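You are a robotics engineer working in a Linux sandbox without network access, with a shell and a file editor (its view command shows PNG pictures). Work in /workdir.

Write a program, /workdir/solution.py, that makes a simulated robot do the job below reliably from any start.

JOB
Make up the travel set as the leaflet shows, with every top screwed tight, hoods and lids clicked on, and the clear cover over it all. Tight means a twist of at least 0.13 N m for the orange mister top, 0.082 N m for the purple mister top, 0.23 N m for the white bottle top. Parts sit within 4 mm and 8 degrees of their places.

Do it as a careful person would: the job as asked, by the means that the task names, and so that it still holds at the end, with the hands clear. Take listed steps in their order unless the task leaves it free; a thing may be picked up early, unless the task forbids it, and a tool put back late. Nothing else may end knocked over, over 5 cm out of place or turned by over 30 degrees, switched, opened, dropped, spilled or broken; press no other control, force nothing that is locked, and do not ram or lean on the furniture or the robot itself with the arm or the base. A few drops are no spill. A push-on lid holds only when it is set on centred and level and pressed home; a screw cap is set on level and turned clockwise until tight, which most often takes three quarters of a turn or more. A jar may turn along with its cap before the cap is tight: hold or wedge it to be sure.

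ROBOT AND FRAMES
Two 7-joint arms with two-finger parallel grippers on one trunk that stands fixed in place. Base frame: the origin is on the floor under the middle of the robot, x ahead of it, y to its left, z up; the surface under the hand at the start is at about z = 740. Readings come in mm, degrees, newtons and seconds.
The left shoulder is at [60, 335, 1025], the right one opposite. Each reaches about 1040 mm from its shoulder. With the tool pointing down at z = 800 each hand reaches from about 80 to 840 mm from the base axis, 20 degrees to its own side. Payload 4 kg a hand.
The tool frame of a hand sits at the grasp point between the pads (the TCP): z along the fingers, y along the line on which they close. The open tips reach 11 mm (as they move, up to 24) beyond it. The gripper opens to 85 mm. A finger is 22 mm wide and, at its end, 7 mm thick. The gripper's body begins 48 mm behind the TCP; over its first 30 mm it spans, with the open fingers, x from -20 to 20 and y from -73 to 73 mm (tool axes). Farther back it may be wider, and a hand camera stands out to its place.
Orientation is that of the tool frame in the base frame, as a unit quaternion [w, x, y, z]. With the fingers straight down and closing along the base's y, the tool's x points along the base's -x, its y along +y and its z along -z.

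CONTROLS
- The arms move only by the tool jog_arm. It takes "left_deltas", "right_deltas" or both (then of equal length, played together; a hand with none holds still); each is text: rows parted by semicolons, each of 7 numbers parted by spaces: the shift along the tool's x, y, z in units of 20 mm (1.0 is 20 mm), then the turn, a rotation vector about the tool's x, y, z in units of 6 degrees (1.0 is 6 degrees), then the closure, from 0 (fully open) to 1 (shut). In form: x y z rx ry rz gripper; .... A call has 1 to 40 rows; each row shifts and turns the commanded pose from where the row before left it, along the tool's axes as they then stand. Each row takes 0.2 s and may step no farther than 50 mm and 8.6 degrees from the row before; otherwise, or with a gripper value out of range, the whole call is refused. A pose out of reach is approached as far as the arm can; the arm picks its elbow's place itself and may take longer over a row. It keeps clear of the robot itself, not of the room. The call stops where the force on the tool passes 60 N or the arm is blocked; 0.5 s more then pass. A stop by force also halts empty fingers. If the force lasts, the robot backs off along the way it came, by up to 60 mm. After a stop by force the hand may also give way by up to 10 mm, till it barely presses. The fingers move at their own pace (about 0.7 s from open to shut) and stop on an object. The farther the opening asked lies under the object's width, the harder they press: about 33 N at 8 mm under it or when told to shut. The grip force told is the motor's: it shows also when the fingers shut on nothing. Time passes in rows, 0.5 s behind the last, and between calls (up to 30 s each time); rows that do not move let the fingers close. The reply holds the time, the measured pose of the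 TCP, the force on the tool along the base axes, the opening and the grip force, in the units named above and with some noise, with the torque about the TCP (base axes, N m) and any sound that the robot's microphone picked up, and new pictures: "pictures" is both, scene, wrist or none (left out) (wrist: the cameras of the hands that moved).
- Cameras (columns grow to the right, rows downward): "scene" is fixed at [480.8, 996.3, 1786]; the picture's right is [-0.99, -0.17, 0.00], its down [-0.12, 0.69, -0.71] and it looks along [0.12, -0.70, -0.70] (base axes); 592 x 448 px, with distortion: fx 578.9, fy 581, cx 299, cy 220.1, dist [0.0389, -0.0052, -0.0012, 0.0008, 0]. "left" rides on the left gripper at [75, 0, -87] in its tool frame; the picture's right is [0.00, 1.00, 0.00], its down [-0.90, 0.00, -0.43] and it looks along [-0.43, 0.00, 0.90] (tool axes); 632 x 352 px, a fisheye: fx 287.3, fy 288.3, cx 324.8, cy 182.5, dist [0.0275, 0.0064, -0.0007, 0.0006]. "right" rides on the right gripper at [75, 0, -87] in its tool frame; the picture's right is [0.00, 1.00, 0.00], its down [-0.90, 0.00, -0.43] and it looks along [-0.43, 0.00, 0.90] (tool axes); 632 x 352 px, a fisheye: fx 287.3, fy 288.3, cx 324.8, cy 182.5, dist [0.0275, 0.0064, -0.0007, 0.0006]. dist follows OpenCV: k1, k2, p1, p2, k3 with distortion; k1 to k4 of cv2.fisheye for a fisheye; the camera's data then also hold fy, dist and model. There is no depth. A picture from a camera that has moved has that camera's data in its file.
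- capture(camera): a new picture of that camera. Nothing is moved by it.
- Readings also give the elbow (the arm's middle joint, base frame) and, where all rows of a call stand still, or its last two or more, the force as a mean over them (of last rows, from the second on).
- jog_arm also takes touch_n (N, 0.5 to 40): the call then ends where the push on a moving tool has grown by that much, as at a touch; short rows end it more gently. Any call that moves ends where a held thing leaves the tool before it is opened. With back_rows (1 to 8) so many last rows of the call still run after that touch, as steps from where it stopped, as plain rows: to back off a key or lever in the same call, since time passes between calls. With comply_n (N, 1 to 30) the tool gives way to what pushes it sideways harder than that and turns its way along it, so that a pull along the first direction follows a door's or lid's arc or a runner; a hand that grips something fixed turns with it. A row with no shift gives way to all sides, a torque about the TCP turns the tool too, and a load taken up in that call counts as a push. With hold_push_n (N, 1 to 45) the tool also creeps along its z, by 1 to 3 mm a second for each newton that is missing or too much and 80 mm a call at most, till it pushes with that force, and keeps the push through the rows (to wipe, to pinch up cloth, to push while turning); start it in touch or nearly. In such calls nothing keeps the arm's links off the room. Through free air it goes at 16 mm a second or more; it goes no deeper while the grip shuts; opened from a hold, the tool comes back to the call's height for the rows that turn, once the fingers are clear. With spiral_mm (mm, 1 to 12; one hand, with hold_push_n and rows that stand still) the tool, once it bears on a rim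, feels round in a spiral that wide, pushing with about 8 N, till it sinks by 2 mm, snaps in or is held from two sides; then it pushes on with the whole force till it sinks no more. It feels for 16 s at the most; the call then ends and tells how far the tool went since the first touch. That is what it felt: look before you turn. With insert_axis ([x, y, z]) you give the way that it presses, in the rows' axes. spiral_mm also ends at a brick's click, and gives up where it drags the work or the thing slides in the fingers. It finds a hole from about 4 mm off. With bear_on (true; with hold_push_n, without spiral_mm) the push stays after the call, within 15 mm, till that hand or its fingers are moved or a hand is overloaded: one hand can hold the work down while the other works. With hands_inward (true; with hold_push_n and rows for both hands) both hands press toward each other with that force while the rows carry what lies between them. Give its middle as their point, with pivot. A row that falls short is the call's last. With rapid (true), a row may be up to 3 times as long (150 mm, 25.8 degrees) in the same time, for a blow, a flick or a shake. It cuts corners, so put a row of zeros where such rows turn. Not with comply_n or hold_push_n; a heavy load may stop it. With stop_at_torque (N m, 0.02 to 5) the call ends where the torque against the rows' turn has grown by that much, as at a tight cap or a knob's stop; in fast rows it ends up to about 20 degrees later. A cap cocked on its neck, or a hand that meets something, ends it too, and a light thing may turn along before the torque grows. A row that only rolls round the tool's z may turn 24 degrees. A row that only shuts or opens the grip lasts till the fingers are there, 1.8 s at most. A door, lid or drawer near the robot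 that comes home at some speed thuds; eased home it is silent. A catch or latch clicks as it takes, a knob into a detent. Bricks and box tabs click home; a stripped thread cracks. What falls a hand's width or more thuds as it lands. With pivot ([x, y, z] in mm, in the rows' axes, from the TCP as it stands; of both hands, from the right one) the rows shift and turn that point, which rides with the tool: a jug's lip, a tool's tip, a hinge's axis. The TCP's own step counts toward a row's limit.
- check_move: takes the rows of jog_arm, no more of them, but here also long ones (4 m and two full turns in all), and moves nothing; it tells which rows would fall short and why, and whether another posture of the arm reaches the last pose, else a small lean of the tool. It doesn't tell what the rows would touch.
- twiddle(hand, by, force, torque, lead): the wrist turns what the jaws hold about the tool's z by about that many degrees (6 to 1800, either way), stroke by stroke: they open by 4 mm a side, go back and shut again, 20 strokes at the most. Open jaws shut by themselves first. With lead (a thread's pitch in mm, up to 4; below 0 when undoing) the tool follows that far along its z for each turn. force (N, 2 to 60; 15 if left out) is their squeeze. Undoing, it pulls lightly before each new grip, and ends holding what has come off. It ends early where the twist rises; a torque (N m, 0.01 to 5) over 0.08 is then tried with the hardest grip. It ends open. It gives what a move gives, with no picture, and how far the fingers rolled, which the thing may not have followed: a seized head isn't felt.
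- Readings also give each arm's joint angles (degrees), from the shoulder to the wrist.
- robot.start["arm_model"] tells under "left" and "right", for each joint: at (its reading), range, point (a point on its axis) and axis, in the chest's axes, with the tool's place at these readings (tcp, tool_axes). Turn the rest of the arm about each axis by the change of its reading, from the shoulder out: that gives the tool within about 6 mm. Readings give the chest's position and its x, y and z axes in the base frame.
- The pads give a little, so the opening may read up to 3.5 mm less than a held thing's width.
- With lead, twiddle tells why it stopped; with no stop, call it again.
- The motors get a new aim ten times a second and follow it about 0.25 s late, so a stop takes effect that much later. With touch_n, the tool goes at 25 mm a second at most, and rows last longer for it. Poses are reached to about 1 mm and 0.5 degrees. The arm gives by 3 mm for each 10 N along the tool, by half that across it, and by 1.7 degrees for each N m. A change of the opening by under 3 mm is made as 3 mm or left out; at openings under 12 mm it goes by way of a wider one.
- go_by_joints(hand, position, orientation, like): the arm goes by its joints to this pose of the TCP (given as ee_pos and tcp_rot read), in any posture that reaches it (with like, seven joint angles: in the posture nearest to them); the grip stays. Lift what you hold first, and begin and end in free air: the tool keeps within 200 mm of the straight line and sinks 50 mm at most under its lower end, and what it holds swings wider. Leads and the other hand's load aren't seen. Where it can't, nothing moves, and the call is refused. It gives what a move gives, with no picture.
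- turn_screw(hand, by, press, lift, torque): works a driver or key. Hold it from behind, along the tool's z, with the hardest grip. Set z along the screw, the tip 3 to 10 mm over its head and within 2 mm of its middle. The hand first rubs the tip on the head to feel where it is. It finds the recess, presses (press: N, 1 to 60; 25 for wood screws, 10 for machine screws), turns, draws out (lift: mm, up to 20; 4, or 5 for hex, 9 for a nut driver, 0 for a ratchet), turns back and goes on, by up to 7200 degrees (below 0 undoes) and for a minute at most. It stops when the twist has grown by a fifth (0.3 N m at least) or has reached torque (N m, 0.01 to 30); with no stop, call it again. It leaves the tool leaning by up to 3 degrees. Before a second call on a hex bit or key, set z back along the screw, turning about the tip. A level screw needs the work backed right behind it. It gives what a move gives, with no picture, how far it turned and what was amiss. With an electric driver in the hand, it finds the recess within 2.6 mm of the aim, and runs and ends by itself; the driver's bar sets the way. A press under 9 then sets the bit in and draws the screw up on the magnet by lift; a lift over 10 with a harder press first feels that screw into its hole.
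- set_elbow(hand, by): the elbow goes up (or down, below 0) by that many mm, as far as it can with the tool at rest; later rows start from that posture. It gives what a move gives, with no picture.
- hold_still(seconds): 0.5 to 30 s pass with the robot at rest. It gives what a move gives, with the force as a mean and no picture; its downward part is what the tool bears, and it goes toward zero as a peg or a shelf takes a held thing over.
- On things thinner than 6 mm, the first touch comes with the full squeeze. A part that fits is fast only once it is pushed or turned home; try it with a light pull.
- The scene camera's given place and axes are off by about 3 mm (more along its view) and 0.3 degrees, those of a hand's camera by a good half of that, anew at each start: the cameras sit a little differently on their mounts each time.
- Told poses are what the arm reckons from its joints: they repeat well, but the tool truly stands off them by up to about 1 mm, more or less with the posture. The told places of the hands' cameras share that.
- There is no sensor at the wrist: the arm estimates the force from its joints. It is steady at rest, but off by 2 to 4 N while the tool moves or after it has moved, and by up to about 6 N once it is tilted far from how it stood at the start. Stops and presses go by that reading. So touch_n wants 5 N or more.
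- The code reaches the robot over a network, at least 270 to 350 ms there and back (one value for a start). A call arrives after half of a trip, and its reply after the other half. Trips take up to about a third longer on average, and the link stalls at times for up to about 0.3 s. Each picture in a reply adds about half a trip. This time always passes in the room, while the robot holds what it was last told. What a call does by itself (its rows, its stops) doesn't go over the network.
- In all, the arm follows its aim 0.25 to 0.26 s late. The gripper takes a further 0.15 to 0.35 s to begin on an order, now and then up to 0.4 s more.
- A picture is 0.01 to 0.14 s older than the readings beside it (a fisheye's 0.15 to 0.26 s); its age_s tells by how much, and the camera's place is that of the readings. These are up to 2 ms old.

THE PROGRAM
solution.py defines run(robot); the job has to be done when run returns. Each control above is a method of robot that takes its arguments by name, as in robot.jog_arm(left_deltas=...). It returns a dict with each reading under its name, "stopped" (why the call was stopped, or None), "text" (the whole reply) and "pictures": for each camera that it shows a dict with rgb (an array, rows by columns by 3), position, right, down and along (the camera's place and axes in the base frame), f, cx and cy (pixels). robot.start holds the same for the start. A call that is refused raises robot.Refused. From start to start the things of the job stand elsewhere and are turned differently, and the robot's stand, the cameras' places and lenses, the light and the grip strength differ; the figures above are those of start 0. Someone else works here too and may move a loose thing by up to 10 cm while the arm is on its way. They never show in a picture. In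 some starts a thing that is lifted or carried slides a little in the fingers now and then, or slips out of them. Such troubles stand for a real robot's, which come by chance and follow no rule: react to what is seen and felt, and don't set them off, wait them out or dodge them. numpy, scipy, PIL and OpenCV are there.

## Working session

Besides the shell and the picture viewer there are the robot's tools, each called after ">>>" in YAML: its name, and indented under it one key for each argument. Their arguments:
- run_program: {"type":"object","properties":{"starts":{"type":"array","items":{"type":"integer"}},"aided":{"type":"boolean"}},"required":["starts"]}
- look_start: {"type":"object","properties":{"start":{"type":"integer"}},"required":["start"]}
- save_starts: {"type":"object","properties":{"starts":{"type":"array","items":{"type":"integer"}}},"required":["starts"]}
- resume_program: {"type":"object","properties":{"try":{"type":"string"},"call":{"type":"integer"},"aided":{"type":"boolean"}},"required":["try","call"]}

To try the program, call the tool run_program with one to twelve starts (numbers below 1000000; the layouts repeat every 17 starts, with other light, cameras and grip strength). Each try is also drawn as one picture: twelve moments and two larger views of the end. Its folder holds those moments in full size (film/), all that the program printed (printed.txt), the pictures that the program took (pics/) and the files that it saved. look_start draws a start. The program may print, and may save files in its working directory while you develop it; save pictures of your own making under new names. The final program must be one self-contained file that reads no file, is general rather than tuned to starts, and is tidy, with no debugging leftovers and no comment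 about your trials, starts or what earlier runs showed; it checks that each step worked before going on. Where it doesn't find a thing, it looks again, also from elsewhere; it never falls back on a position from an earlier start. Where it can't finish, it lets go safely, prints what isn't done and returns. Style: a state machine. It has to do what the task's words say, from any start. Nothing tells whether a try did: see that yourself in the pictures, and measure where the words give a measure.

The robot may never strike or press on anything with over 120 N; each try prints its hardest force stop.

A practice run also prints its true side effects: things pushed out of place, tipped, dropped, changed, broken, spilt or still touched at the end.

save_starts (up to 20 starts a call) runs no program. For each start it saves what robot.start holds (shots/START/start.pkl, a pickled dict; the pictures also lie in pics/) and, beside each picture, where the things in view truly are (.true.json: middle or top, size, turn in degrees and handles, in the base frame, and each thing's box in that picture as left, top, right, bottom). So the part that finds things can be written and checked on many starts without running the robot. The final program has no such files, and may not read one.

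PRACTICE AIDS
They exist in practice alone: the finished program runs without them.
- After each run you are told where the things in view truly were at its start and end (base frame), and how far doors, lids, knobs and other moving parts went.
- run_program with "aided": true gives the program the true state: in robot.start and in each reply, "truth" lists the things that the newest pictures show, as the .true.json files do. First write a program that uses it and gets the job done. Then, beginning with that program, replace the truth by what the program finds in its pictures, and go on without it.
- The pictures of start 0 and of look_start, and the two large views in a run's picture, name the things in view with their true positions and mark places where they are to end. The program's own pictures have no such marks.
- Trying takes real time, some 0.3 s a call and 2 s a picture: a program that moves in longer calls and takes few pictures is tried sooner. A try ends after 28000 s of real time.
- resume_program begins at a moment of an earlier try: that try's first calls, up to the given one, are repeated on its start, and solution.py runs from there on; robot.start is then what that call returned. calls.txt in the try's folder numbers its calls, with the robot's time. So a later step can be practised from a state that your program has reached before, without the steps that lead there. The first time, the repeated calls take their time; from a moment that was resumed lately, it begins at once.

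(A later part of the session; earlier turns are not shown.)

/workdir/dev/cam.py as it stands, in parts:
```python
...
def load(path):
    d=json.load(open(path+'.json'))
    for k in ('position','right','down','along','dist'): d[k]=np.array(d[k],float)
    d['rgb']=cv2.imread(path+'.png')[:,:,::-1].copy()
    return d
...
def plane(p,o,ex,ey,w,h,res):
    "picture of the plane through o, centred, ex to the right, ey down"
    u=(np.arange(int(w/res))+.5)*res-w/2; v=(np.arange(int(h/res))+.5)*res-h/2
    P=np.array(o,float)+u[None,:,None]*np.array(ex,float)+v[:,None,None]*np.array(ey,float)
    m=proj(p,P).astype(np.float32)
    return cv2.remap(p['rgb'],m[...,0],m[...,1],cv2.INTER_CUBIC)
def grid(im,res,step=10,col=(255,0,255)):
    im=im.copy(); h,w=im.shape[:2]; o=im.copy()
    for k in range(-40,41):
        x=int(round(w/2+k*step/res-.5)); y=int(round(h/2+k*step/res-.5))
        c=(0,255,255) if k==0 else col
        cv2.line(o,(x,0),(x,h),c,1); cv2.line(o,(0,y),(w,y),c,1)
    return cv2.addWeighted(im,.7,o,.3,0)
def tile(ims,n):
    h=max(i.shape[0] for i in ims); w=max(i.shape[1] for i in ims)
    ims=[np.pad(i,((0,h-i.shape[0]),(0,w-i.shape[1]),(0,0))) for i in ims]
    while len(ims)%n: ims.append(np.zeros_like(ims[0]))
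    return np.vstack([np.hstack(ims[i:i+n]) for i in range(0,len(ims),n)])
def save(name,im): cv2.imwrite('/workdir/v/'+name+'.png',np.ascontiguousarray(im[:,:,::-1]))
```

```bash
cd /workdir; d=$(ls -d runs/* | tail -1); head -22 $d/printed.txt | cut -c1-250; tail -1 $d/calls.txt; python3 - $d <<'E'
import sys; sys.path.insert(0,'/workdir/dev')
from cam import *
def L(n): return pickle.load(open(f'/workdir/{sys.argv[1]}/{n}.pkl','rb'))[0]
br=lambda m:(255*(m/255)**.5).astype(np.uint8)
save('a',tile([grid(br(plane(L(n),[560,-250,1060],[-1,0,0],[0,0,-1],280,300,.5)),.5,20) for n in ['a0','a1']],2))
save('b',tile([L(n)['rgb'] for n in ['green','pink','h0','h2','h3','s']],3))
E
```

```text
   !! short by [-0.6  0.4 -5.7] []
move r [698.3 -34.5 913.7] err [-0.6  0.4 -5.7] rot [-0.29  0.22  0.16] F [-1.0, 0.1, -1.3] J [  25   68   -1   15    1   97 -135] t 92.1 
move r [697.7 -34.1 918. ] err [ 0.   0.  -0.4] rot [0. 0. 0.] F [-1.6, 0.5, -0.6] J [  25   69   -1   11    1  100 -135] t 93.1 
move r [ 560 -250  960] err [ 0.2 -0.8  0.2] rot [ 0.23 -0.23  0.11] F [-0.9, 0.4, -1.2] J [ -7  33 -27  81  15  69 -21] t 96.7 
move l [ 560   50 1000] err [ 0.8 -0.5  0.3] rot [-0.02  0.01  0.18] F [-0.6, 0.1, -1.6] J [ 23  41  35  93 -81  88 131] t 103.8 
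[560.4, -250.7, 960.0]
move r [ 560 -250  960] err [ 0.7 -0.3  0.3] rot [ 0.24 -0.08 -0.16] F [-0.5, 0.1, -0.2] J [   6   31   -5   81    2   68 -101] t 107.4 
move r [ 560 -300  960] err [ 0.  -0.1 -0.5] rot [-0.11  0.    0.11] F [0.0, -0.5, -0.4] J [-12  33 -26  82  15  69 -16] t 111.0 
move l [554.2  49.8 916.1] err [ 1.13 -0.19  0.44] rot [-0.2  -0.41 -0.11] F [1.3, 0.5, 0.4] J [ 74  45  73 104 -67  50  50] t 113.8 
move l [554.2  49.8 806.1] err [ 0.93 -0.19 -0.16] rot [-0.21  0.08 -0.13] F [0.6, 0.1, 0.2] J [ 68  54  61 109 -86  41  65] t 116.3 
grip 29 118.2 [555.1, 49.4, 806.3] az 154.9 F [0.6, 0.1, 0.2] M [0.04, -0.04, 0.14] open 35.5 36.0 
move l [554.2  49.8 911.1] err [ 0.83 -0.39  0.64] rot [-0.19  0.07 -0.24] F [0.1, 0.0, -1.6] J [ 73  45  71 104 -67  49  49] t 120.2 
move l [695.2  27.2 911.1] err [ 0.93 -0.05 -0.26] rot [-0.21  0.08 -0.13] F [0.4, -0.2, -1.2] J [ 55  57  67  74 -67  60  39] t 122.0 
move l [695.2  27.2 842.1] err [ 1.23 -0.75  0.14] rot [-0.21  0.08 -0.13] F [-0.6, -0.3, -1.1] J [ 54  62  62  78 -73  54  44] t 123.6 
move l [695.2  27.2 807.1] err [ 1.13 -0.05  7.14] rot [-0.08  0.16 -0.11] F [-0.8, 0.8, -0.2] J [ 54  63  60  79 -75  51  46] t 127.3 stopped in row 12 (left hand): the force on the tool changed by as muc
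      truth travel case [668, 26, 755] yaw -91 tilt 0 [740, 770]; green squeeze  [700, 26, 791] yaw -82 tilt 0 [748, 834]
grip 44 128.7 [696.2, 27.0, 814.1] az 154.9 F [-0.7, 0.6, -0.5] M [0.15, -0.2, 0.13] open 44.9 0.0 
move l [696.3  27.2 904.2] err [-0.6 -0.7  0.4] rot [0. 0. 0.] F [0.2, 0.3, -1.4] J [ 55  57  65  74 -67  59  39] t 130.1 
      truth travel case [668, 26, 755] yaw -91 tilt 0 [740, 770]; green squeeze  [700, 26, 791] yaw -82 tilt 0 [748, 834]
move l [555.2 -29.2 916.1] err [-0.97 -0.49 -0.46] rot [ 0.18 -0.24 -0.03] F [0.7, 0.1, -1.5] J [ 78  50  71  95 -64  51  35] t 131.8 
move l [555.2 -29.2 806.1] err [ 0.43 -0.99 -1.56] rot [ 0.18 -0.24 -0.03] F [0.5, 0.7, -1.3] J [ 74  57  60 100 -78  40  47] t 134.2 
grip 29 136.1 [555.5, -30.0, 805.0] az 155.0 F [0.4, 0.7, -1.5] M [-0.13, -0.01, 0.02] open 35.5 36.4 
105 167.7 s capture
```

View /workdir/v/a.png

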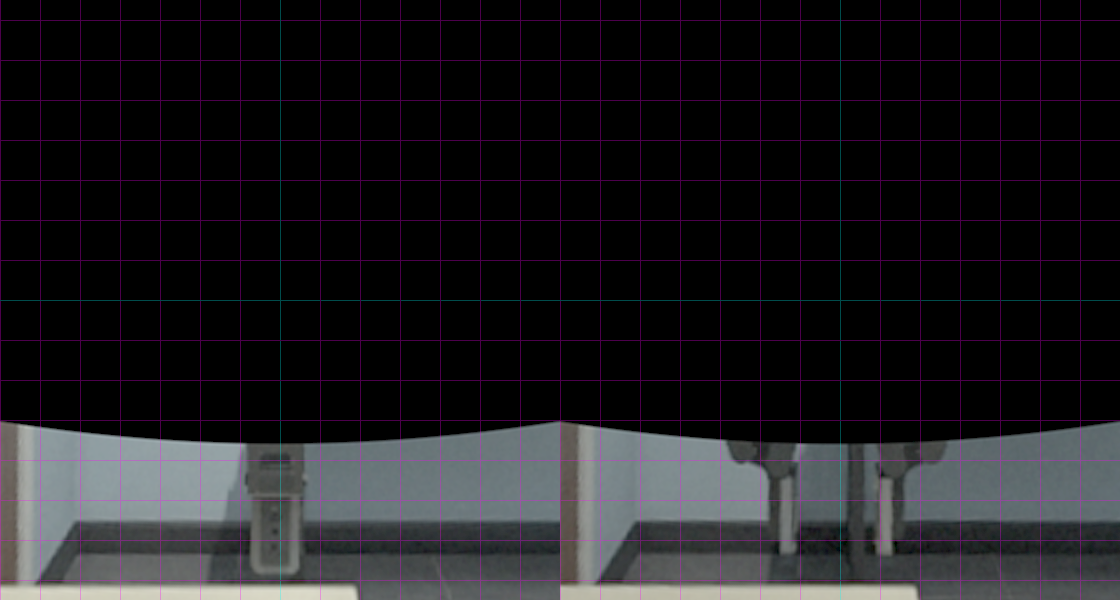

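View /workdir/v/b.png

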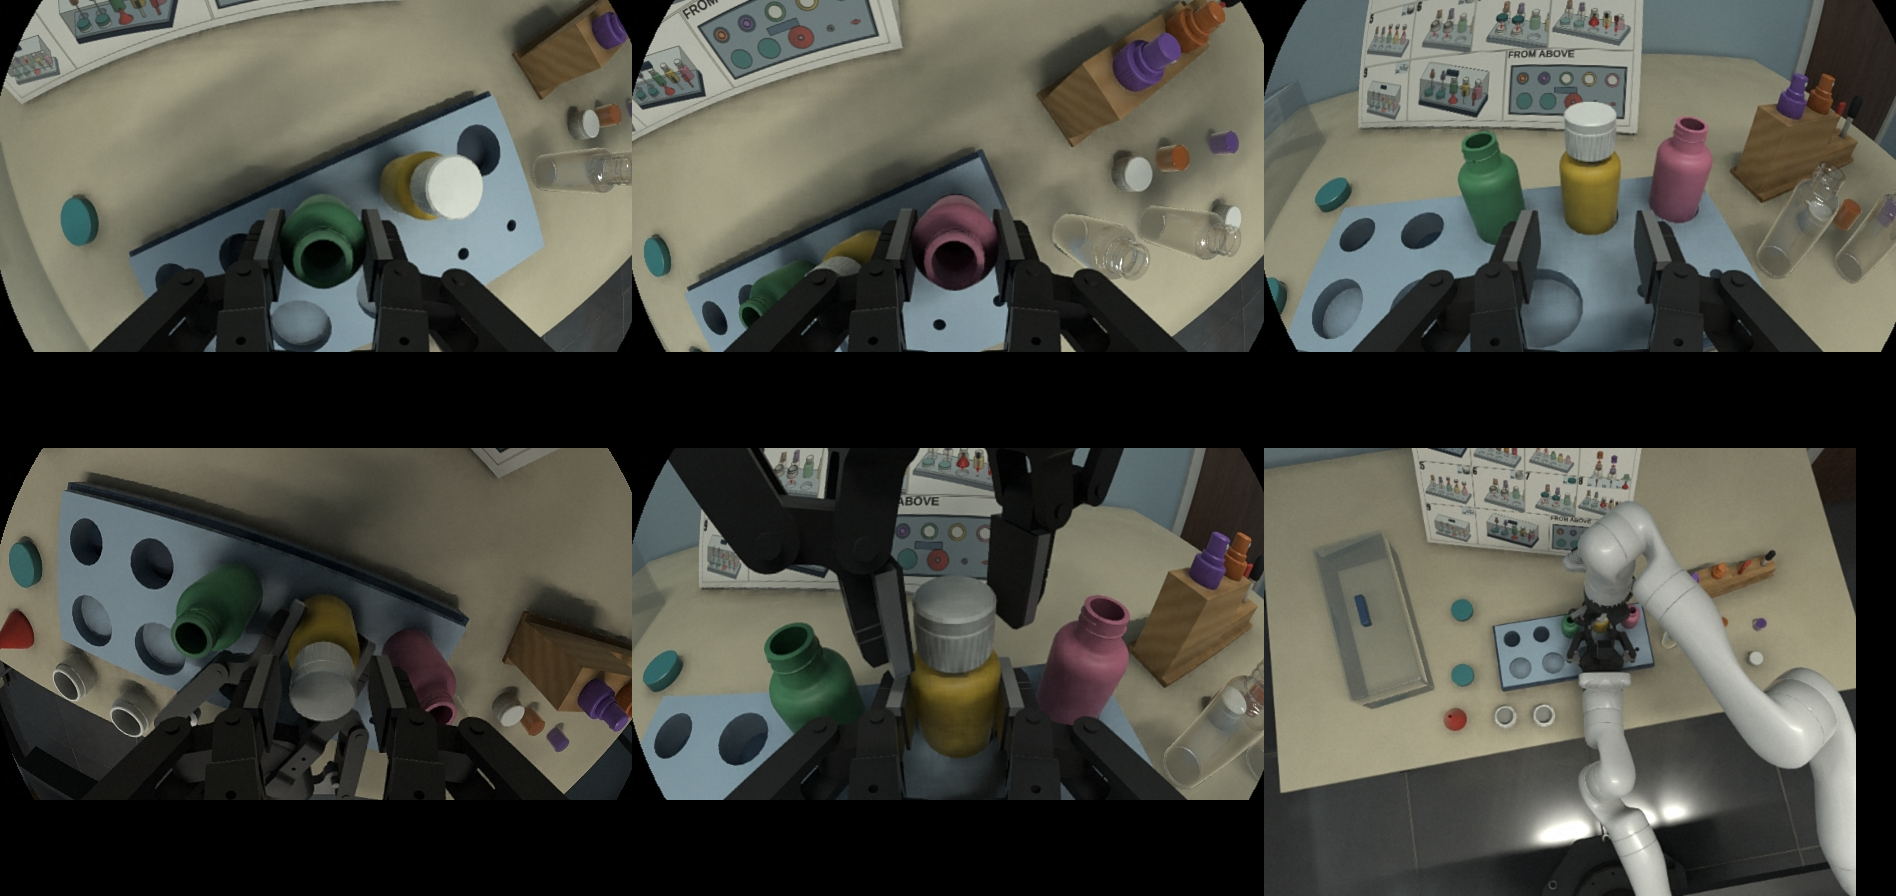

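```bash
cd /workdir; ls; ls dev runs; cat dev/base.py; cat dev/cam.py
```

```text
dev
pics
runs
shots
solution.py
start0
v
dev:
base.py
cam.py
e1.py
e2.py
e3.py
e4.py
e5.py
e6.py
e7.py
e8.py
e9.py

runs:
002_start9
003_start0
004_start0
005_start0
006_start9
007_start9
008_start9
009_start9
010_start9
011_start9
import math, pickle
import numpy as np
import cv2
from scipy.spatial.transform import Rotation as Rot
np.set_printoptions(suppress=True, precision=2, linewidth=200)
DOWN = np.diag([-1.0, 1.0, -1.0])
def rz(d): return Rot.from_euler('z', d, degrees=True).as_matrix()
def ry(d): return Rot.from_euler('y', d, degrees=True).as_matrix()
def rx(d): return Rot.from_euler('x', d, degrees=True).as_matrix()
def qmat(q): return Rot.from_quat([q[1], q[2], q[3], q[0]]).as_matrix()
def matq(R):
    q = Rot.from_matrix(R).as_quat(); return [q[3], q[0], q[1], q[2]]
def tool(az, tilt): return rz(az) @ ry(-tilt) @ DOWN
def clos(w): return min(1.0, max(0.0, 1 - w / 85.0))
def azim(R): return np.degrees(np.arctan2(-R[0, 1], R[1, 1]))

class Bot:
    def __init__(s, robot):
        s.robot = robot; s.r = robot.start; s.verbose = True
        s.g = {h: clos(s.r[h + '_opening'] - (6 if s.r[h + '_grip_force'] > 5 else 0)) for h in ('left', 'right')}
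        s.c = {h: s.pose(h) for h in s.g}
    def pose(s, h):
        return np.array(s.r[h + '_ee_pos'], float), qmat(s.r[h + '_tcp_rot'])
    def sync(s, h): s.c[h] = s.pose(h)
    def rows(s, h, way, step=40, astep=8):
        p, R = s.c[h]; out = []
        for p1, R1, g in way:
            p1 = np.array(p1, float)
            rv = Rot.from_matrix(R.T @ R1).as_rotvec(degrees=True)
            n = max(1, math.ceil(max(np.linalg.norm(p1 - p) / step, np.linalg.norm(rv) / astep) - 1e-6))
            d = (p1 - p) / n
            for i in range(n):
                out.append(list(R.T @ d / 20) + list(rv / n / 6) + [g])
                R = R @ Rot.from_rotvec(rv / n, degrees=True).as_matrix()
            p = p1
        return out
    def jog(s, h, rows, **k):
        for i in range(0, len(rows), 40):
            t = '; '.join(' '.join('%.5f' % x for x in r) for r in rows[i:i + 40])
            s.r = s.robot.jog_arm(**{h + '_deltas': t}, **k)
            p, R = s.c[h]
            for r in rows[i:i + 40]:
                p = p + R @ np.array(r[:3]) * 20; R = R @ Rot.from_rotvec(np.array(r[3:6]) * 6, degrees=True).as_matrix()
            s.c[h] = p, R
            s.g[h] = rows[min(i + 39, len(rows) - 1)][6]
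            if s.r['stopped']: s.sync(h); break
            if np.linalg.norm(s.pose(h)[0] - p) > 4 and not k:
                print('   !! short by', s.pose(h)[0] - p, [l[:200] for l in s.r['text'].split('\n') if not l.startswith(('left_', 'right_', 'chest', 'time_s', 'left joints', 'right joints'))]); s.sync(h)
        return s.r
    def move(s, h, p, R=None, g=None, step=40, astep=8, **k):
        R = s.c[h][1] if R is None else R
        g = s.g[h] if g is None else g
        r = s.jog(h, s.rows(h, [(p, R, g)], step, astep), **k)
        q, Q = s.pose(h)
        if s.verbose: print('move', h[0], np.round(p, 1), 'err', q - p, 'rot', Rot.from_matrix(Q @ R.T).as_rotvec(degrees=True), 'F', r[h + '_wrist_force'], 'J', np.round(r[h + '_joint angles']).astype(int), 't', r['time_s'], (r['stopped'] or '')[:70])
        return r
    def shot(s, cam, name=None):
        r = s.robot.capture(camera=cam)
        s.r = dict(s.r, truth=r.get('truth', []))
        pic = r['pictures'][cam]
        if name:
            pickle.dump((pic, {k: v for k, v in s.r.items() if k != 'pictures'}), open(name + '.pkl', 'wb'))
        return pic
    def cam_at(s, h, c, R, **k):
        return s.move(h, np.array(c, float) - R @ np.array([75, 0, -87.0]), R, **k)

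def show(b, h, tag=''):
    r = b.r
    print(tag, r['time_s'], r[h + '_ee_pos'], 'az %.1f' % azim(b.pose(h)[1]), 'F', r[h + '_wrist_force'], 'M', r[h + '_moment'], 'open', r[h + '_opening'], r[h + '_grip_force'],
          [l[:150] for l in r['text'].split('\n') if not l.startswith(('left_', 'right_', 'chest', 'time_s', 'left joints', 'right joints'))] or '')
def truth(b, *names):
    print('      truth', '; '.join('%s %s yaw %d tilt %d %s' % (t['name'][:14], [int(v) for v in t['centre']], t['yaw'], t['tilt'], [int(v) for v in t['foot_top_z']]) for t in b.r.get('truth', []) if any(n in t['name'] and 'cover' not in t['name'].replace(n, '') for n in names)))
def where(b, name, near=None):
    c = [np.array(t['centre']) for t in b.r['truth'] if name in t['name']]
    return min(c, key=lambda v: np.linalg.norm(v[:2] - near[:2]) if near is not None else 0)
def grip(b, h, w):
    b.jog(h, [[0, 0, 0, 0, 0, 0, clos(w)]]); show(b, h, 'grip %.0f' % w)
def still(b, h, n=3, **k):
    return b.jog(h, [[0, 0, 0, 0, 0, 0, b.g[h]]] * n, **k)
def settle(b, h, p, R, tol=0.4, n=5):
    v, b.verbose = b.verbose, False
    b.move(h, p, R)
    for i in range(n):
        q, Q = b.pose(h); e = np.array(p) - q; er = Rot.from_matrix(R @ Q.T).as_rotvec()
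        if np.linalg.norm(e[:2]) < tol and np.degrees(np.linalg.norm(er)) < .3: break
        b.move(h, b.c[h][0] + .7 * e, Rot.from_rotvec(.7 * er).as_matrix() @ b.c[h][1])
    b.verbose = v
    print('settle', i, b.pose(h)[0] - p)
def down(b, h, d, **k): return b.move(h, b.c[h][0] - [0, 0, d], **k)

def top(az, tilt): return rz(az) @ ry(-tilt) @ rz(180) @ DOWN
def flip(b, h, g=None):
    s = 1 if h == 'left' else -1
    a = azim(b.pose(h)[1]); d = (s * (180 - a)) % 360
    n = math.ceil(d / 23)
    b.jog(h, [[0, 0, 0, 0, 0, -s * d / n / 6, b.g[h] if g is None else g]] * n)
def case(b):
    t = [t for t in b.r['truth'] if t['name'] == 'travel case'][0]
    return lambda u, v, z=0: np.array([t['centre'][0], t['centre'][1], z]) + rz(t['yaw']) @ [u, v, 0]
import numpy as np, cv2, json, pickle
def load(path):
    d=json.load(open(path+'.json'))
    for k in ('position','right','down','along','dist'): d[k]=np.array(d[k],float)
    d['rgb']=cv2.imread(path+'.png')[:,:,::-1].copy()
    return d
def proj(p,P):
    P=np.asarray(P,float); v=P-p['position']
    x=v@p['right']; y=v@p['down']; z=v@p['along']; k=p['dist']
    if p['model']=='fisheye':
        r=np.hypot(x,y)+1e-12; t=np.arctan2(r,z); t2=t*t
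        s=t*(1+t2*(k[0]+t2*(k[1]+t2*(k[2]+t2*k[3]))))/r
        a,b=x*s,y*s
    else:
        x=x/z;y=y/z;r2=x*x+y*y; s=1+r2*(k[0]+r2*(k[1]+r2*k[4]))
        a=x*s+2*k[2]*x*y+k[3]*(r2+2*x*x); b=y*s+k[2]*(r2+2*y*y)+2*k[3]*x*y
    return np.stack([p['f']*a+p['cx'],p['fy']*b+p['cy']],-1)
def ray(p,uv):
    K=np.array([[p['f'],0,p['cx']],[0,p['fy'],p['cy']],[0,0,1]])
    x=np.array(uv,float).reshape(-1,1,2)
    n=(cv2.fisheye.undistortPoints(x,K,p['dist']) if p['model']=='fisheye' else cv2.undistortPoints(x,K,p['dist']))[:,0]
    r=p['right']*n[:,:1]+p['down']*n[:,1:]+p['along']
    return r/np.linalg.norm(r,axis=1,keepdims=True)
def hit(p,uv,z):
    r=ray(p,uv); return p['position']+r*((z-p['position'][2])/r[:,2])[:,None]
def plane(p,o,ex,ey,w,h,res):
    "picture of the plane through o, centred, ex to the right, ey down"
    u=(np.arange(int(w/res))+.5)*res-w/2; v=(np.arange(int(h/res))+.5)*res-h/2
    P=np.array(o,float)+u[None,:,None]*np.array(ex,float)+v[:,None,None]*np.array(ey,float)
    m=proj(p,P).astype(np.float32)
    return cv2.remap(p['rgb'],m[...,0],m[...,1],cv2.INTER_CUBIC)
def grid(im,res,step=10,col=(255,0,255)):
    im=im.copy(); h,w=im.shape[:2]; o=im.copy()
    for k in range(-40,41):
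        x=int(round(w/2+k*step/res-.5)); y=int(round(h/2+k*step/res-.5))
        c=(0,255,255) if k==0 else col
        cv2.line(o,(x,0),(x,h),c,1); cv2.line(o,(0,y),(w,y),c,1)
    return cv2.addWeighted(im,.7,o,.3,0)
def tile(ims,n):
    h=max(i.shape[0] for i in ims); w=max(i.shape[1] for i in ims)
    ims=[np.pad(i,((0,h-i.shape[0]),(0,w-i.shape[1]),(0,0))) for i in ims]
    while len(ims)%n: ims.append(np.zeros_like(ims[0]))
    return np.vstack([np.hstack(ims[i:i+n]) for i in range(0,len(ims),n)])
def save(name,im): cv2.imwrite('/workdir/v/'+name+'.png',np.ascontiguousarray(im[:,:,::-1]))
```

```bash
cd /workdir; cat dev/e9.py; cat runs/011_start9/calls.txt | tail -30; tail -30 runs/011_start9/printed.txt
```

```text
def run(robot):
    b = Bot(robot); h = 'right'
    b.jog(h, [[0, 0, 0, 0, 0, 0, clos(40)]]); b.sync(h)
    down(b, h, -60); b.sync(h); down(b, h, -10); b.sync(h)
    b.move(h, [560, -250, 960], top(0, 0))
    flip(b, 'left', clos(48))
    b.move('left', [560, 50, 1000], top(-90, 60))
    b.shot('left', 'a0'); print(b.r['right_ee_pos'])
    b.move(h, [560, -250, 960], top(-90, 0)); b.shot('left', 'a1')
    b.move(h, [560, -300, 960], top(0, 0))
    h = 'left'; C = case(b)
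    for name, u in (('green', 0), ('pink', 120)):
        p = where(b, name); p[2] = 797
        R = top(-25, 25); off = -R[:, 2] * 10
        b.move(h, p + off + [0, 0, 110], R, g=clos(48)); b.move(h, p + off, step=15); grip(b, h, 29)
        b.move(h, p + off + [0, 0, 105], step=20)
        q = C(u, 31, 797)
        b.move(h, q + off + [0, 0, 105]); b.move(h, q + off + [0, 0, 36], step=20); b.shot(h, name)
        down(b, h, 35, step=3, touch_n=6); truth(b, name, 'travel case')
        grip(b, h, 44); down(b, h, -90); truth(b, name, 'travel case')
    q = where(b, 'yellow'); q[2] = 797
    R = top(-10, 75)
    b.move(h, q + [-110, 20, 110], top(-10, 40)); b.move(h, q + [-110, 20, 70], R)
    b.move(h, q - R[:, 2] * 70); b.shot(h, 'h0'); b.move(h, q - R[:, 2] * 10, step=10, touch_n=8); b.shot(h, 'h1')
    grip(b, h, 28); truth(b, 'squeeze', 'travel case')
    h = 'right'
    q = where(b, 'yellow')
    b.move(h, [q[0], q[1], 920], top(20, 0), g=clos(40)); b.move(h, [q[0], q[1], 851], step=10, touch_n=8); show(b, h)
    b.shot(h, 'h2'); b.shot('scene', 's'); b.shot('left', 'h3')
76 118.2 s jog_arm
77 120.2 s jog_arm
78 122.0 s jog_arm
79 123.6 s jog_arm
80 123.8 s capture
81 127.3 s jog_arm
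82 128.7 s jog_arm
83 130.1 s jog_arm
84 131.8 s jog_arm
85 134.2 s jog_arm
86 136.1 s jog_arm
87 138.0 s jog_arm
88 139.6 s jog_arm
89 141.2 s jog_arm
90 141.5 s capture
91 144.0 s jog_arm
92 145.4 s jog_arm
93 146.8 s jog_arm
94 148.7 s jog_arm
95 151.4 s jog_arm
96 153.4 s jog_arm
97 153.7 s capture
98 157.7 s jog_arm
99 158.0 s capture
100 160.1 s jog_arm
101 162.9 s jog_arm
102 166.5 s jog_arm
103 166.8 s capture
104 167.2 s capture
105 167.7 s capture
move l [554.2  49.8 806.1] err [ 0.93 -0.19 -0.16] rot [-0.21  0.08 -0.13] F [0.6, 0.1, 0.2] J [ 68  54  61 109 -86  41  65] t 116.3 
grip 29 118.2 [555.1, 49.4, 806.3] az 154.9 F [0.6, 0.1, 0.2] M [0.04, -0.04, 0.14] open 35.5 36.0 
move l [554.2  49.8 911.1] err [ 0.83 -0.39  0.64] rot [-0.19  0.07 -0.24] F [0.1, 0.0, -1.6] J [ 73  45  71 104 -67  49  49] t 120.2 
move l [695.2  27.2 911.1] err [ 0.93 -0.05 -0.26] rot [-0.21  0.08 -0.13] F [0.4, -0.2, -1.2] J [ 55  57  67  74 -67  60  39] t 122.0 
move l [695.2  27.2 842.1] err [ 1.23 -0.75  0.14] rot [-0.21  0.08 -0.13] F [-0.6, -0.3, -1.1] J [ 54  62  62  78 -73  54  44] t 123.6 
move l [695.2  27.2 807.1] err [ 1.13 -0.05  7.14] rot [-0.08  0.16 -0.11] F [-0.8, 0.8, -0.2] J [ 54  63  60  79 -75  51  46] t 127.3 stopped in row 12 (left hand): the force on the tool changed by as muc
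      truth travel case [668, 26, 755] yaw -91 tilt 0 [740, 770]; green squeeze  [700, 26, 791] yaw -82 tilt 0 [748, 834]
grip 44 128.7 [696.2, 27.0, 814.1] az 154.9 F [-0.7, 0.6, -0.5] M [0.15, -0.2, 0.13] open 44.9 0.0 
move l [696.3  27.2 904.2] err [-0.6 -0.7  0.4] rot [0. 0. 0.] F [0.2, 0.3, -1.4] J [ 55  57  65  74 -67  59  39] t 130.1 
      truth travel case [668, 26, 755] yaw -91 tilt 0 [740, 770]; green squeeze  [700, 26, 791] yaw -82 tilt 0 [748, 834]
move l [555.2 -29.2 916.1] err [-0.97 -0.49 -0.46] rot [ 0.18 -0.24 -0.03] F [0.7, 0.1, -1.5] J [ 78  50  71  95 -64  51  35] t 131.8 
move l [555.2 -29.2 806.1] err [ 0.43 -0.99 -1.56] rot [ 0.18 -0.24 -0.03] F [0.5, 0.7, -1.3] J [ 74  57  60 100 -78  40  47] t 134.2 
grip 29 136.1 [555.5, -30.0, 805.0] az 155.0 F [0.4, 0.7, -1.5] M [-0.13, -0.01, 0.02] open 35.5 36.4 
move l [555.2 -29.2 911.1] err [-0.27 -1.49 -0.66] rot [ 0.18 -0.24 -0.03] F [0.0, 0.3, -1.8] J [ 78  50  71  95 -64  51  35] t 138.0 
move l [693.1 -92.7 911.1] err [ 0.23  0.64 -1.66] rot [ 0.25 -0.02 -0.15] F [0.0, 0.3, -1.0] J [ 59  64  68  56 -63  64  19] t 139.6 
move l [693.1 -92.7 842.1] err [-0.07 -0.66  0.04] rot [-0.07 -0.18  0.04] F [0.1, 0.3, 0.2] J [ 60  68  65  62 -68  57  23] t 141.2 
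move l [693.1 -92.7 807.1] err [ 0.53 -1.36 22.64] rot [-0.02 -0.08 -0.08] F [-0.1, -0.1, 1.2] J [ 59  68  64  62 -68  56  23] t 144.0 stopped in row 8 (left hand): the force on the tool changed by as much
      truth travel case [668, 26, 755] yaw -91 tilt 0 [740, 770]; pink squeeze b [698, -95, 808] yaw -91 tilt 0 [765, 851]
grip 44 145.4 [693.8, -92.9, 829.3] az 155.1 F [-0.2, 0.0, -0.8] M [0.16, -0.22, 0.05] open 44.4 0.0 
move l [693.6 -94.1 919.7] err [-0.5  1.5 -0.4] rot [ 0.19 -0.04  0.16] F [-0.5, 0.6, -1.7] J [ 59  63  67  56 -62  64  18] t 146.8 
      truth travel case [668, 26, 755] yaw -91 tilt 0 [740, 770]; pink squeeze b [697, -94, 791] yaw -92 tilt 0 [748, 834]
move l [589. -14. 907.] err [-1.5  0.5 -0.8] rot [-0.14 -0.02  0.3 ] F [-0.1, 0.4, -1.3] J [ 84  53  71 104 -77  30  31] t 148.7 
move l [589. -14. 867.] err [-0.8  0.3 -0.3] rot [-0.01 -0.07  0.02] F [1.8, 0.2, -2.6] J [ 100  103   88  121 -158   37   59] t 151.4 
move l [632.4 -22.3 815.1] err [-0.31 -0.04  0.48] rot [ 0.06 -0.08 -0.07] F [2.7, 0.4, -3.9] J [  95  110   87  112 -163   33   56] t 153.4 
move l [689.5 -32.3 799.6] err [ 0.11  1.12 -0.79] rot [ 0.16  0.07 -0.  ] F [2.5, 1.1, -3.7] J [  87  110   88  102 -164   30   56] t 157.7 
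grip 28 160.1 [689.3, -32.6, 799.3] az 169.8 F [2.5, -1.6, -3.4] M [-0.1, -0.48, -0.17] open 35.5 36.6 
      truth travel case [668, 27, 755] yaw -91 tilt 0 [740, 770]; green squeeze  [700, 27, 791] yaw -82 tilt 0 [748, 834]; yellow squeeze [700, -33, 791] yaw -103 tilt 1 [748, 834]; pink squeeze b [698, -93, 791] yaw -92 tilt 0 [748, 834]
move r [700. -33. 920.] err [ 0.  -0.2 -0.1] rot [ 0.11  0.02 -0.19] F [-0.9, 1.1, -0.7] J [ 24  72 -22   4  22 104  -6] t 162.9 
move r [700. -33. 851.] err [ 0.3  0.2 -1.3] rot [-0.02  0.11 -0.08] F [0.0, -0.5, 0.7] J [ 21  70 -22  24  21  88 -10] t 166.5 
 166.5 [700.3, -32.8, 849.7] az -160.1 F [0.0, -0.5, 0.7] M [-0.01, -0.15, 0.28] open 40.0 0.1 
```

View /workdir/start0/pics/000_scene.png

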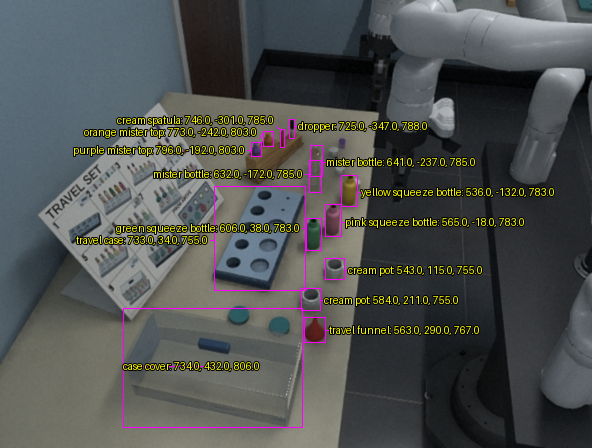

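```bash
cd /workdir; ls -la v/ | head -80; ls runs/004_start0 runs/004_start0/pics
```

```text
total 9336
drwxr-xr-x 2 agent agent    4096 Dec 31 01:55 .
drwxr-xr-x 8 agent agent    4096 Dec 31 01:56 ..
-rw-r--r-- 1 agent agent  245951 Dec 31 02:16 a.png
-rw-r--r-- 1 agent agent 1862981 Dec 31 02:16 b.png
-rw-r--r-- 1 agent agent  805104 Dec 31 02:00 c.png
-rw-r--r-- 1 agent agent 2352329 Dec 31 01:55 m0.png
-rw-r--r-- 1 agent agent 2318160 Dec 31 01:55 m1.png
-rw-r--r-- 1 agent agent 1957282 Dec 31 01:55 m2.png
runs/004_start0:
c0.pkl
c1.pkl
c2.pkl
c3.pkl
c4.pkl
calls.txt
film
film.png
h0.pkl
h1.pkl
m0.pkl
m1.pkl
p0.pkl
p1.pkl
p2.pkl
pics
printed.txt
r0.pkl
r1.pkl
r2.pkl
s0.pkl
solution.py
v0.pkl
v1.pkl

runs/004_start0/pics:
000_left.json
000_left.png
000_right.json
000_right.png
000_scene.json
000_scene.png
003_left.json
003_left.png
006_left.json
006_left.png
008_left.json
008_left.png
011_left.json
011_left.png
013_left.json
013_left.png
016_left.json
016_left.png
018_left.json
018_left.png
021_left.json
021_left.png
023_left.json
023_left.png
027_right.json
027_right.png
030_right.json
030_right.png
032_right.json
032_right.png
035_right.json
035_right.png
037_right.json
037_right.png
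040_right.json
040_right.png
042_right.json
042_right.png
045_right.json
045_right.png
047_right.json
047_right.png
```

```bash
cd /workdir; cat > /tmp/t.py <<'E'
import sys; sys.path.insert(0,'dev')
from cam import *
ims=[]
for n in 'c0 c1 c2 c3 c4 v0 v1 p0 p1 p2 r0 r1 r2 m0 m1 s0 h0 h1'.split():
    p,r=pickle.load(open(f'runs/004_start0/{n}.pkl','rb'))
    im=p['rgb'].copy(); cv2.putText(im,n,(5,20),0,.7,(255,255,0),2); ims.append(im)
save('a',tile(ims[:9],3)); save('b',tile(ims[9:],3))
E
python3 /tmp/t.py; cat shots/0/pics/000_scene.true.json | head -c 5000
```

```text
{"time_s": 0.0, "things": [{"name": "travel case", "centre": [733.0, 34.0, 755.0], "size": [312.0, 136.0, 30.0], "yaw": -96.0, "tilt": 0, "foot_top_z": [740.0, 770.0], "box": [214, 186, 305, 290]}, {"name": "mister bottle", "centre": [632.0, -172.0, 785.0], "size": [33.0, 33.0, 90.0], "yaw": -102.0, "tilt": 0, "foot_top_z": [740.0, 830.0], "box": [309, 160, 321, 192]}, {"name": "mister bottle", "centre": [641.0, -237.0, 785.0], "size": [33.0, 33.0, 90.0], "yaw": -86.0, "tilt": 0, "foot_top_z": [740.0, 830.0], "box": [310, 145, 322, 176]}, {"name": "green squeeze bottle", "centre": [606.0, 38.0, 783.0], "size": [36.0, 36.0, 86.0], "yaw": -95.0, "tilt": 0, "foot_top_z": [740.0, 826.0], "box": [306, 218, 321, 250]}, {"name": "yellow squeeze bottle", "centre": [536.0, -132.0, 783.0], "size": [36.0, 36.0, 86.0], "yaw": -110.0, "tilt": 0, "foot_top_z": [740.0, 826.0], "box": [341, 175, 357, 206]}, {"name": "pink squeeze bottle", "centre": [565.0, -18.0, 783.0], "size": [36.0, 36.0, 86.0], "yaw": -95.0, "tilt": 0, "foot_top_z": [740.0, 826.0], "box": [325, 204, 341, 236]}, {"name": "cream pot", "centre": [584.0, 211.0, 755.0], "size": [43.0, 43.0, 30.0], "yaw": -81.0, "tilt": 0, "foot_top_z": [740.0, 770.0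], "box": [301, 288, 320, 310]}, {"name": "cream pot", "centre": [543.0, 115.0, 755.0], "size": [43.0, 43.0, 30.0], "yaw": -74.0, "tilt": 0, "foot_top_z": [740.0, 770.0], "box": [325, 258, 344, 279]}, {"name": "travel funnel", "centre": [563.0, 290.0, 767.0], "size": [46.0, 46.0, 54.0], "yaw": -107.0, "tilt": 0, "foot_top_z": [740.0, 794.0], "box": [304, 317, 325, 342]}, {"name": "dropper", "centre": [725.0, -347.0, 788.0], "size": [14.0, 14.0, 85.0], "yaw": -114.0, "tilt": 0, "foot_top_z": [746.0, 831.0], "box": [289, 119, 294, 138]}, {"name": "cream spatula", "centre": [746.0, -301.0, 785.0], "size": [16.0, 8.0, 78.0], "yaw": -114.0, "tilt": 0, "foot_top_z": [746.0, 824.0], "box": [280, 129, 284, 147]}, {"name": "case cover", "centre": [734.0, 432.0, 806.0], "size": [310.0, 134.0, 132.0], "yaw": -3.0, "tilt": 0, "foot_top_z": [740.0, 872.0], "box": [123, 308, 302, 427]}, {"name": "orange mister top", "centre": [773.0, -242.0, 803.0], "size": [24.0, 24.0, 106.0], "yaw": -114.0, "tilt": 0, "foot_top_z": [750.0, 856.0], "box": [263, 131, 273, 146]}, {"name": "orange mister hood", "centre": [652.0, -306.0, 752.0], "size": [22.0, 22.0, 24.0], "yaw": -89.0, "tilt": 0, "foot_top_z": [740.0, 764.0]}, {"name": "purple mister top", "centre": [796.0, -192.0, 803.0], "size": [24.0, 24.0, 106.0], "yaw": -114.0, "tilt": 0, "foot_top_z": [750.0, 856.0], "box": [251, 142, 261, 156]}, {"name": "purple mister hood", "centre": [581.0, -367.0, 752.0], "size": [22.0, 22.0, 24.0], "yaw": -70.0, "tilt": 0, "foot_top_z": [740.0, 764.0]}]}
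```

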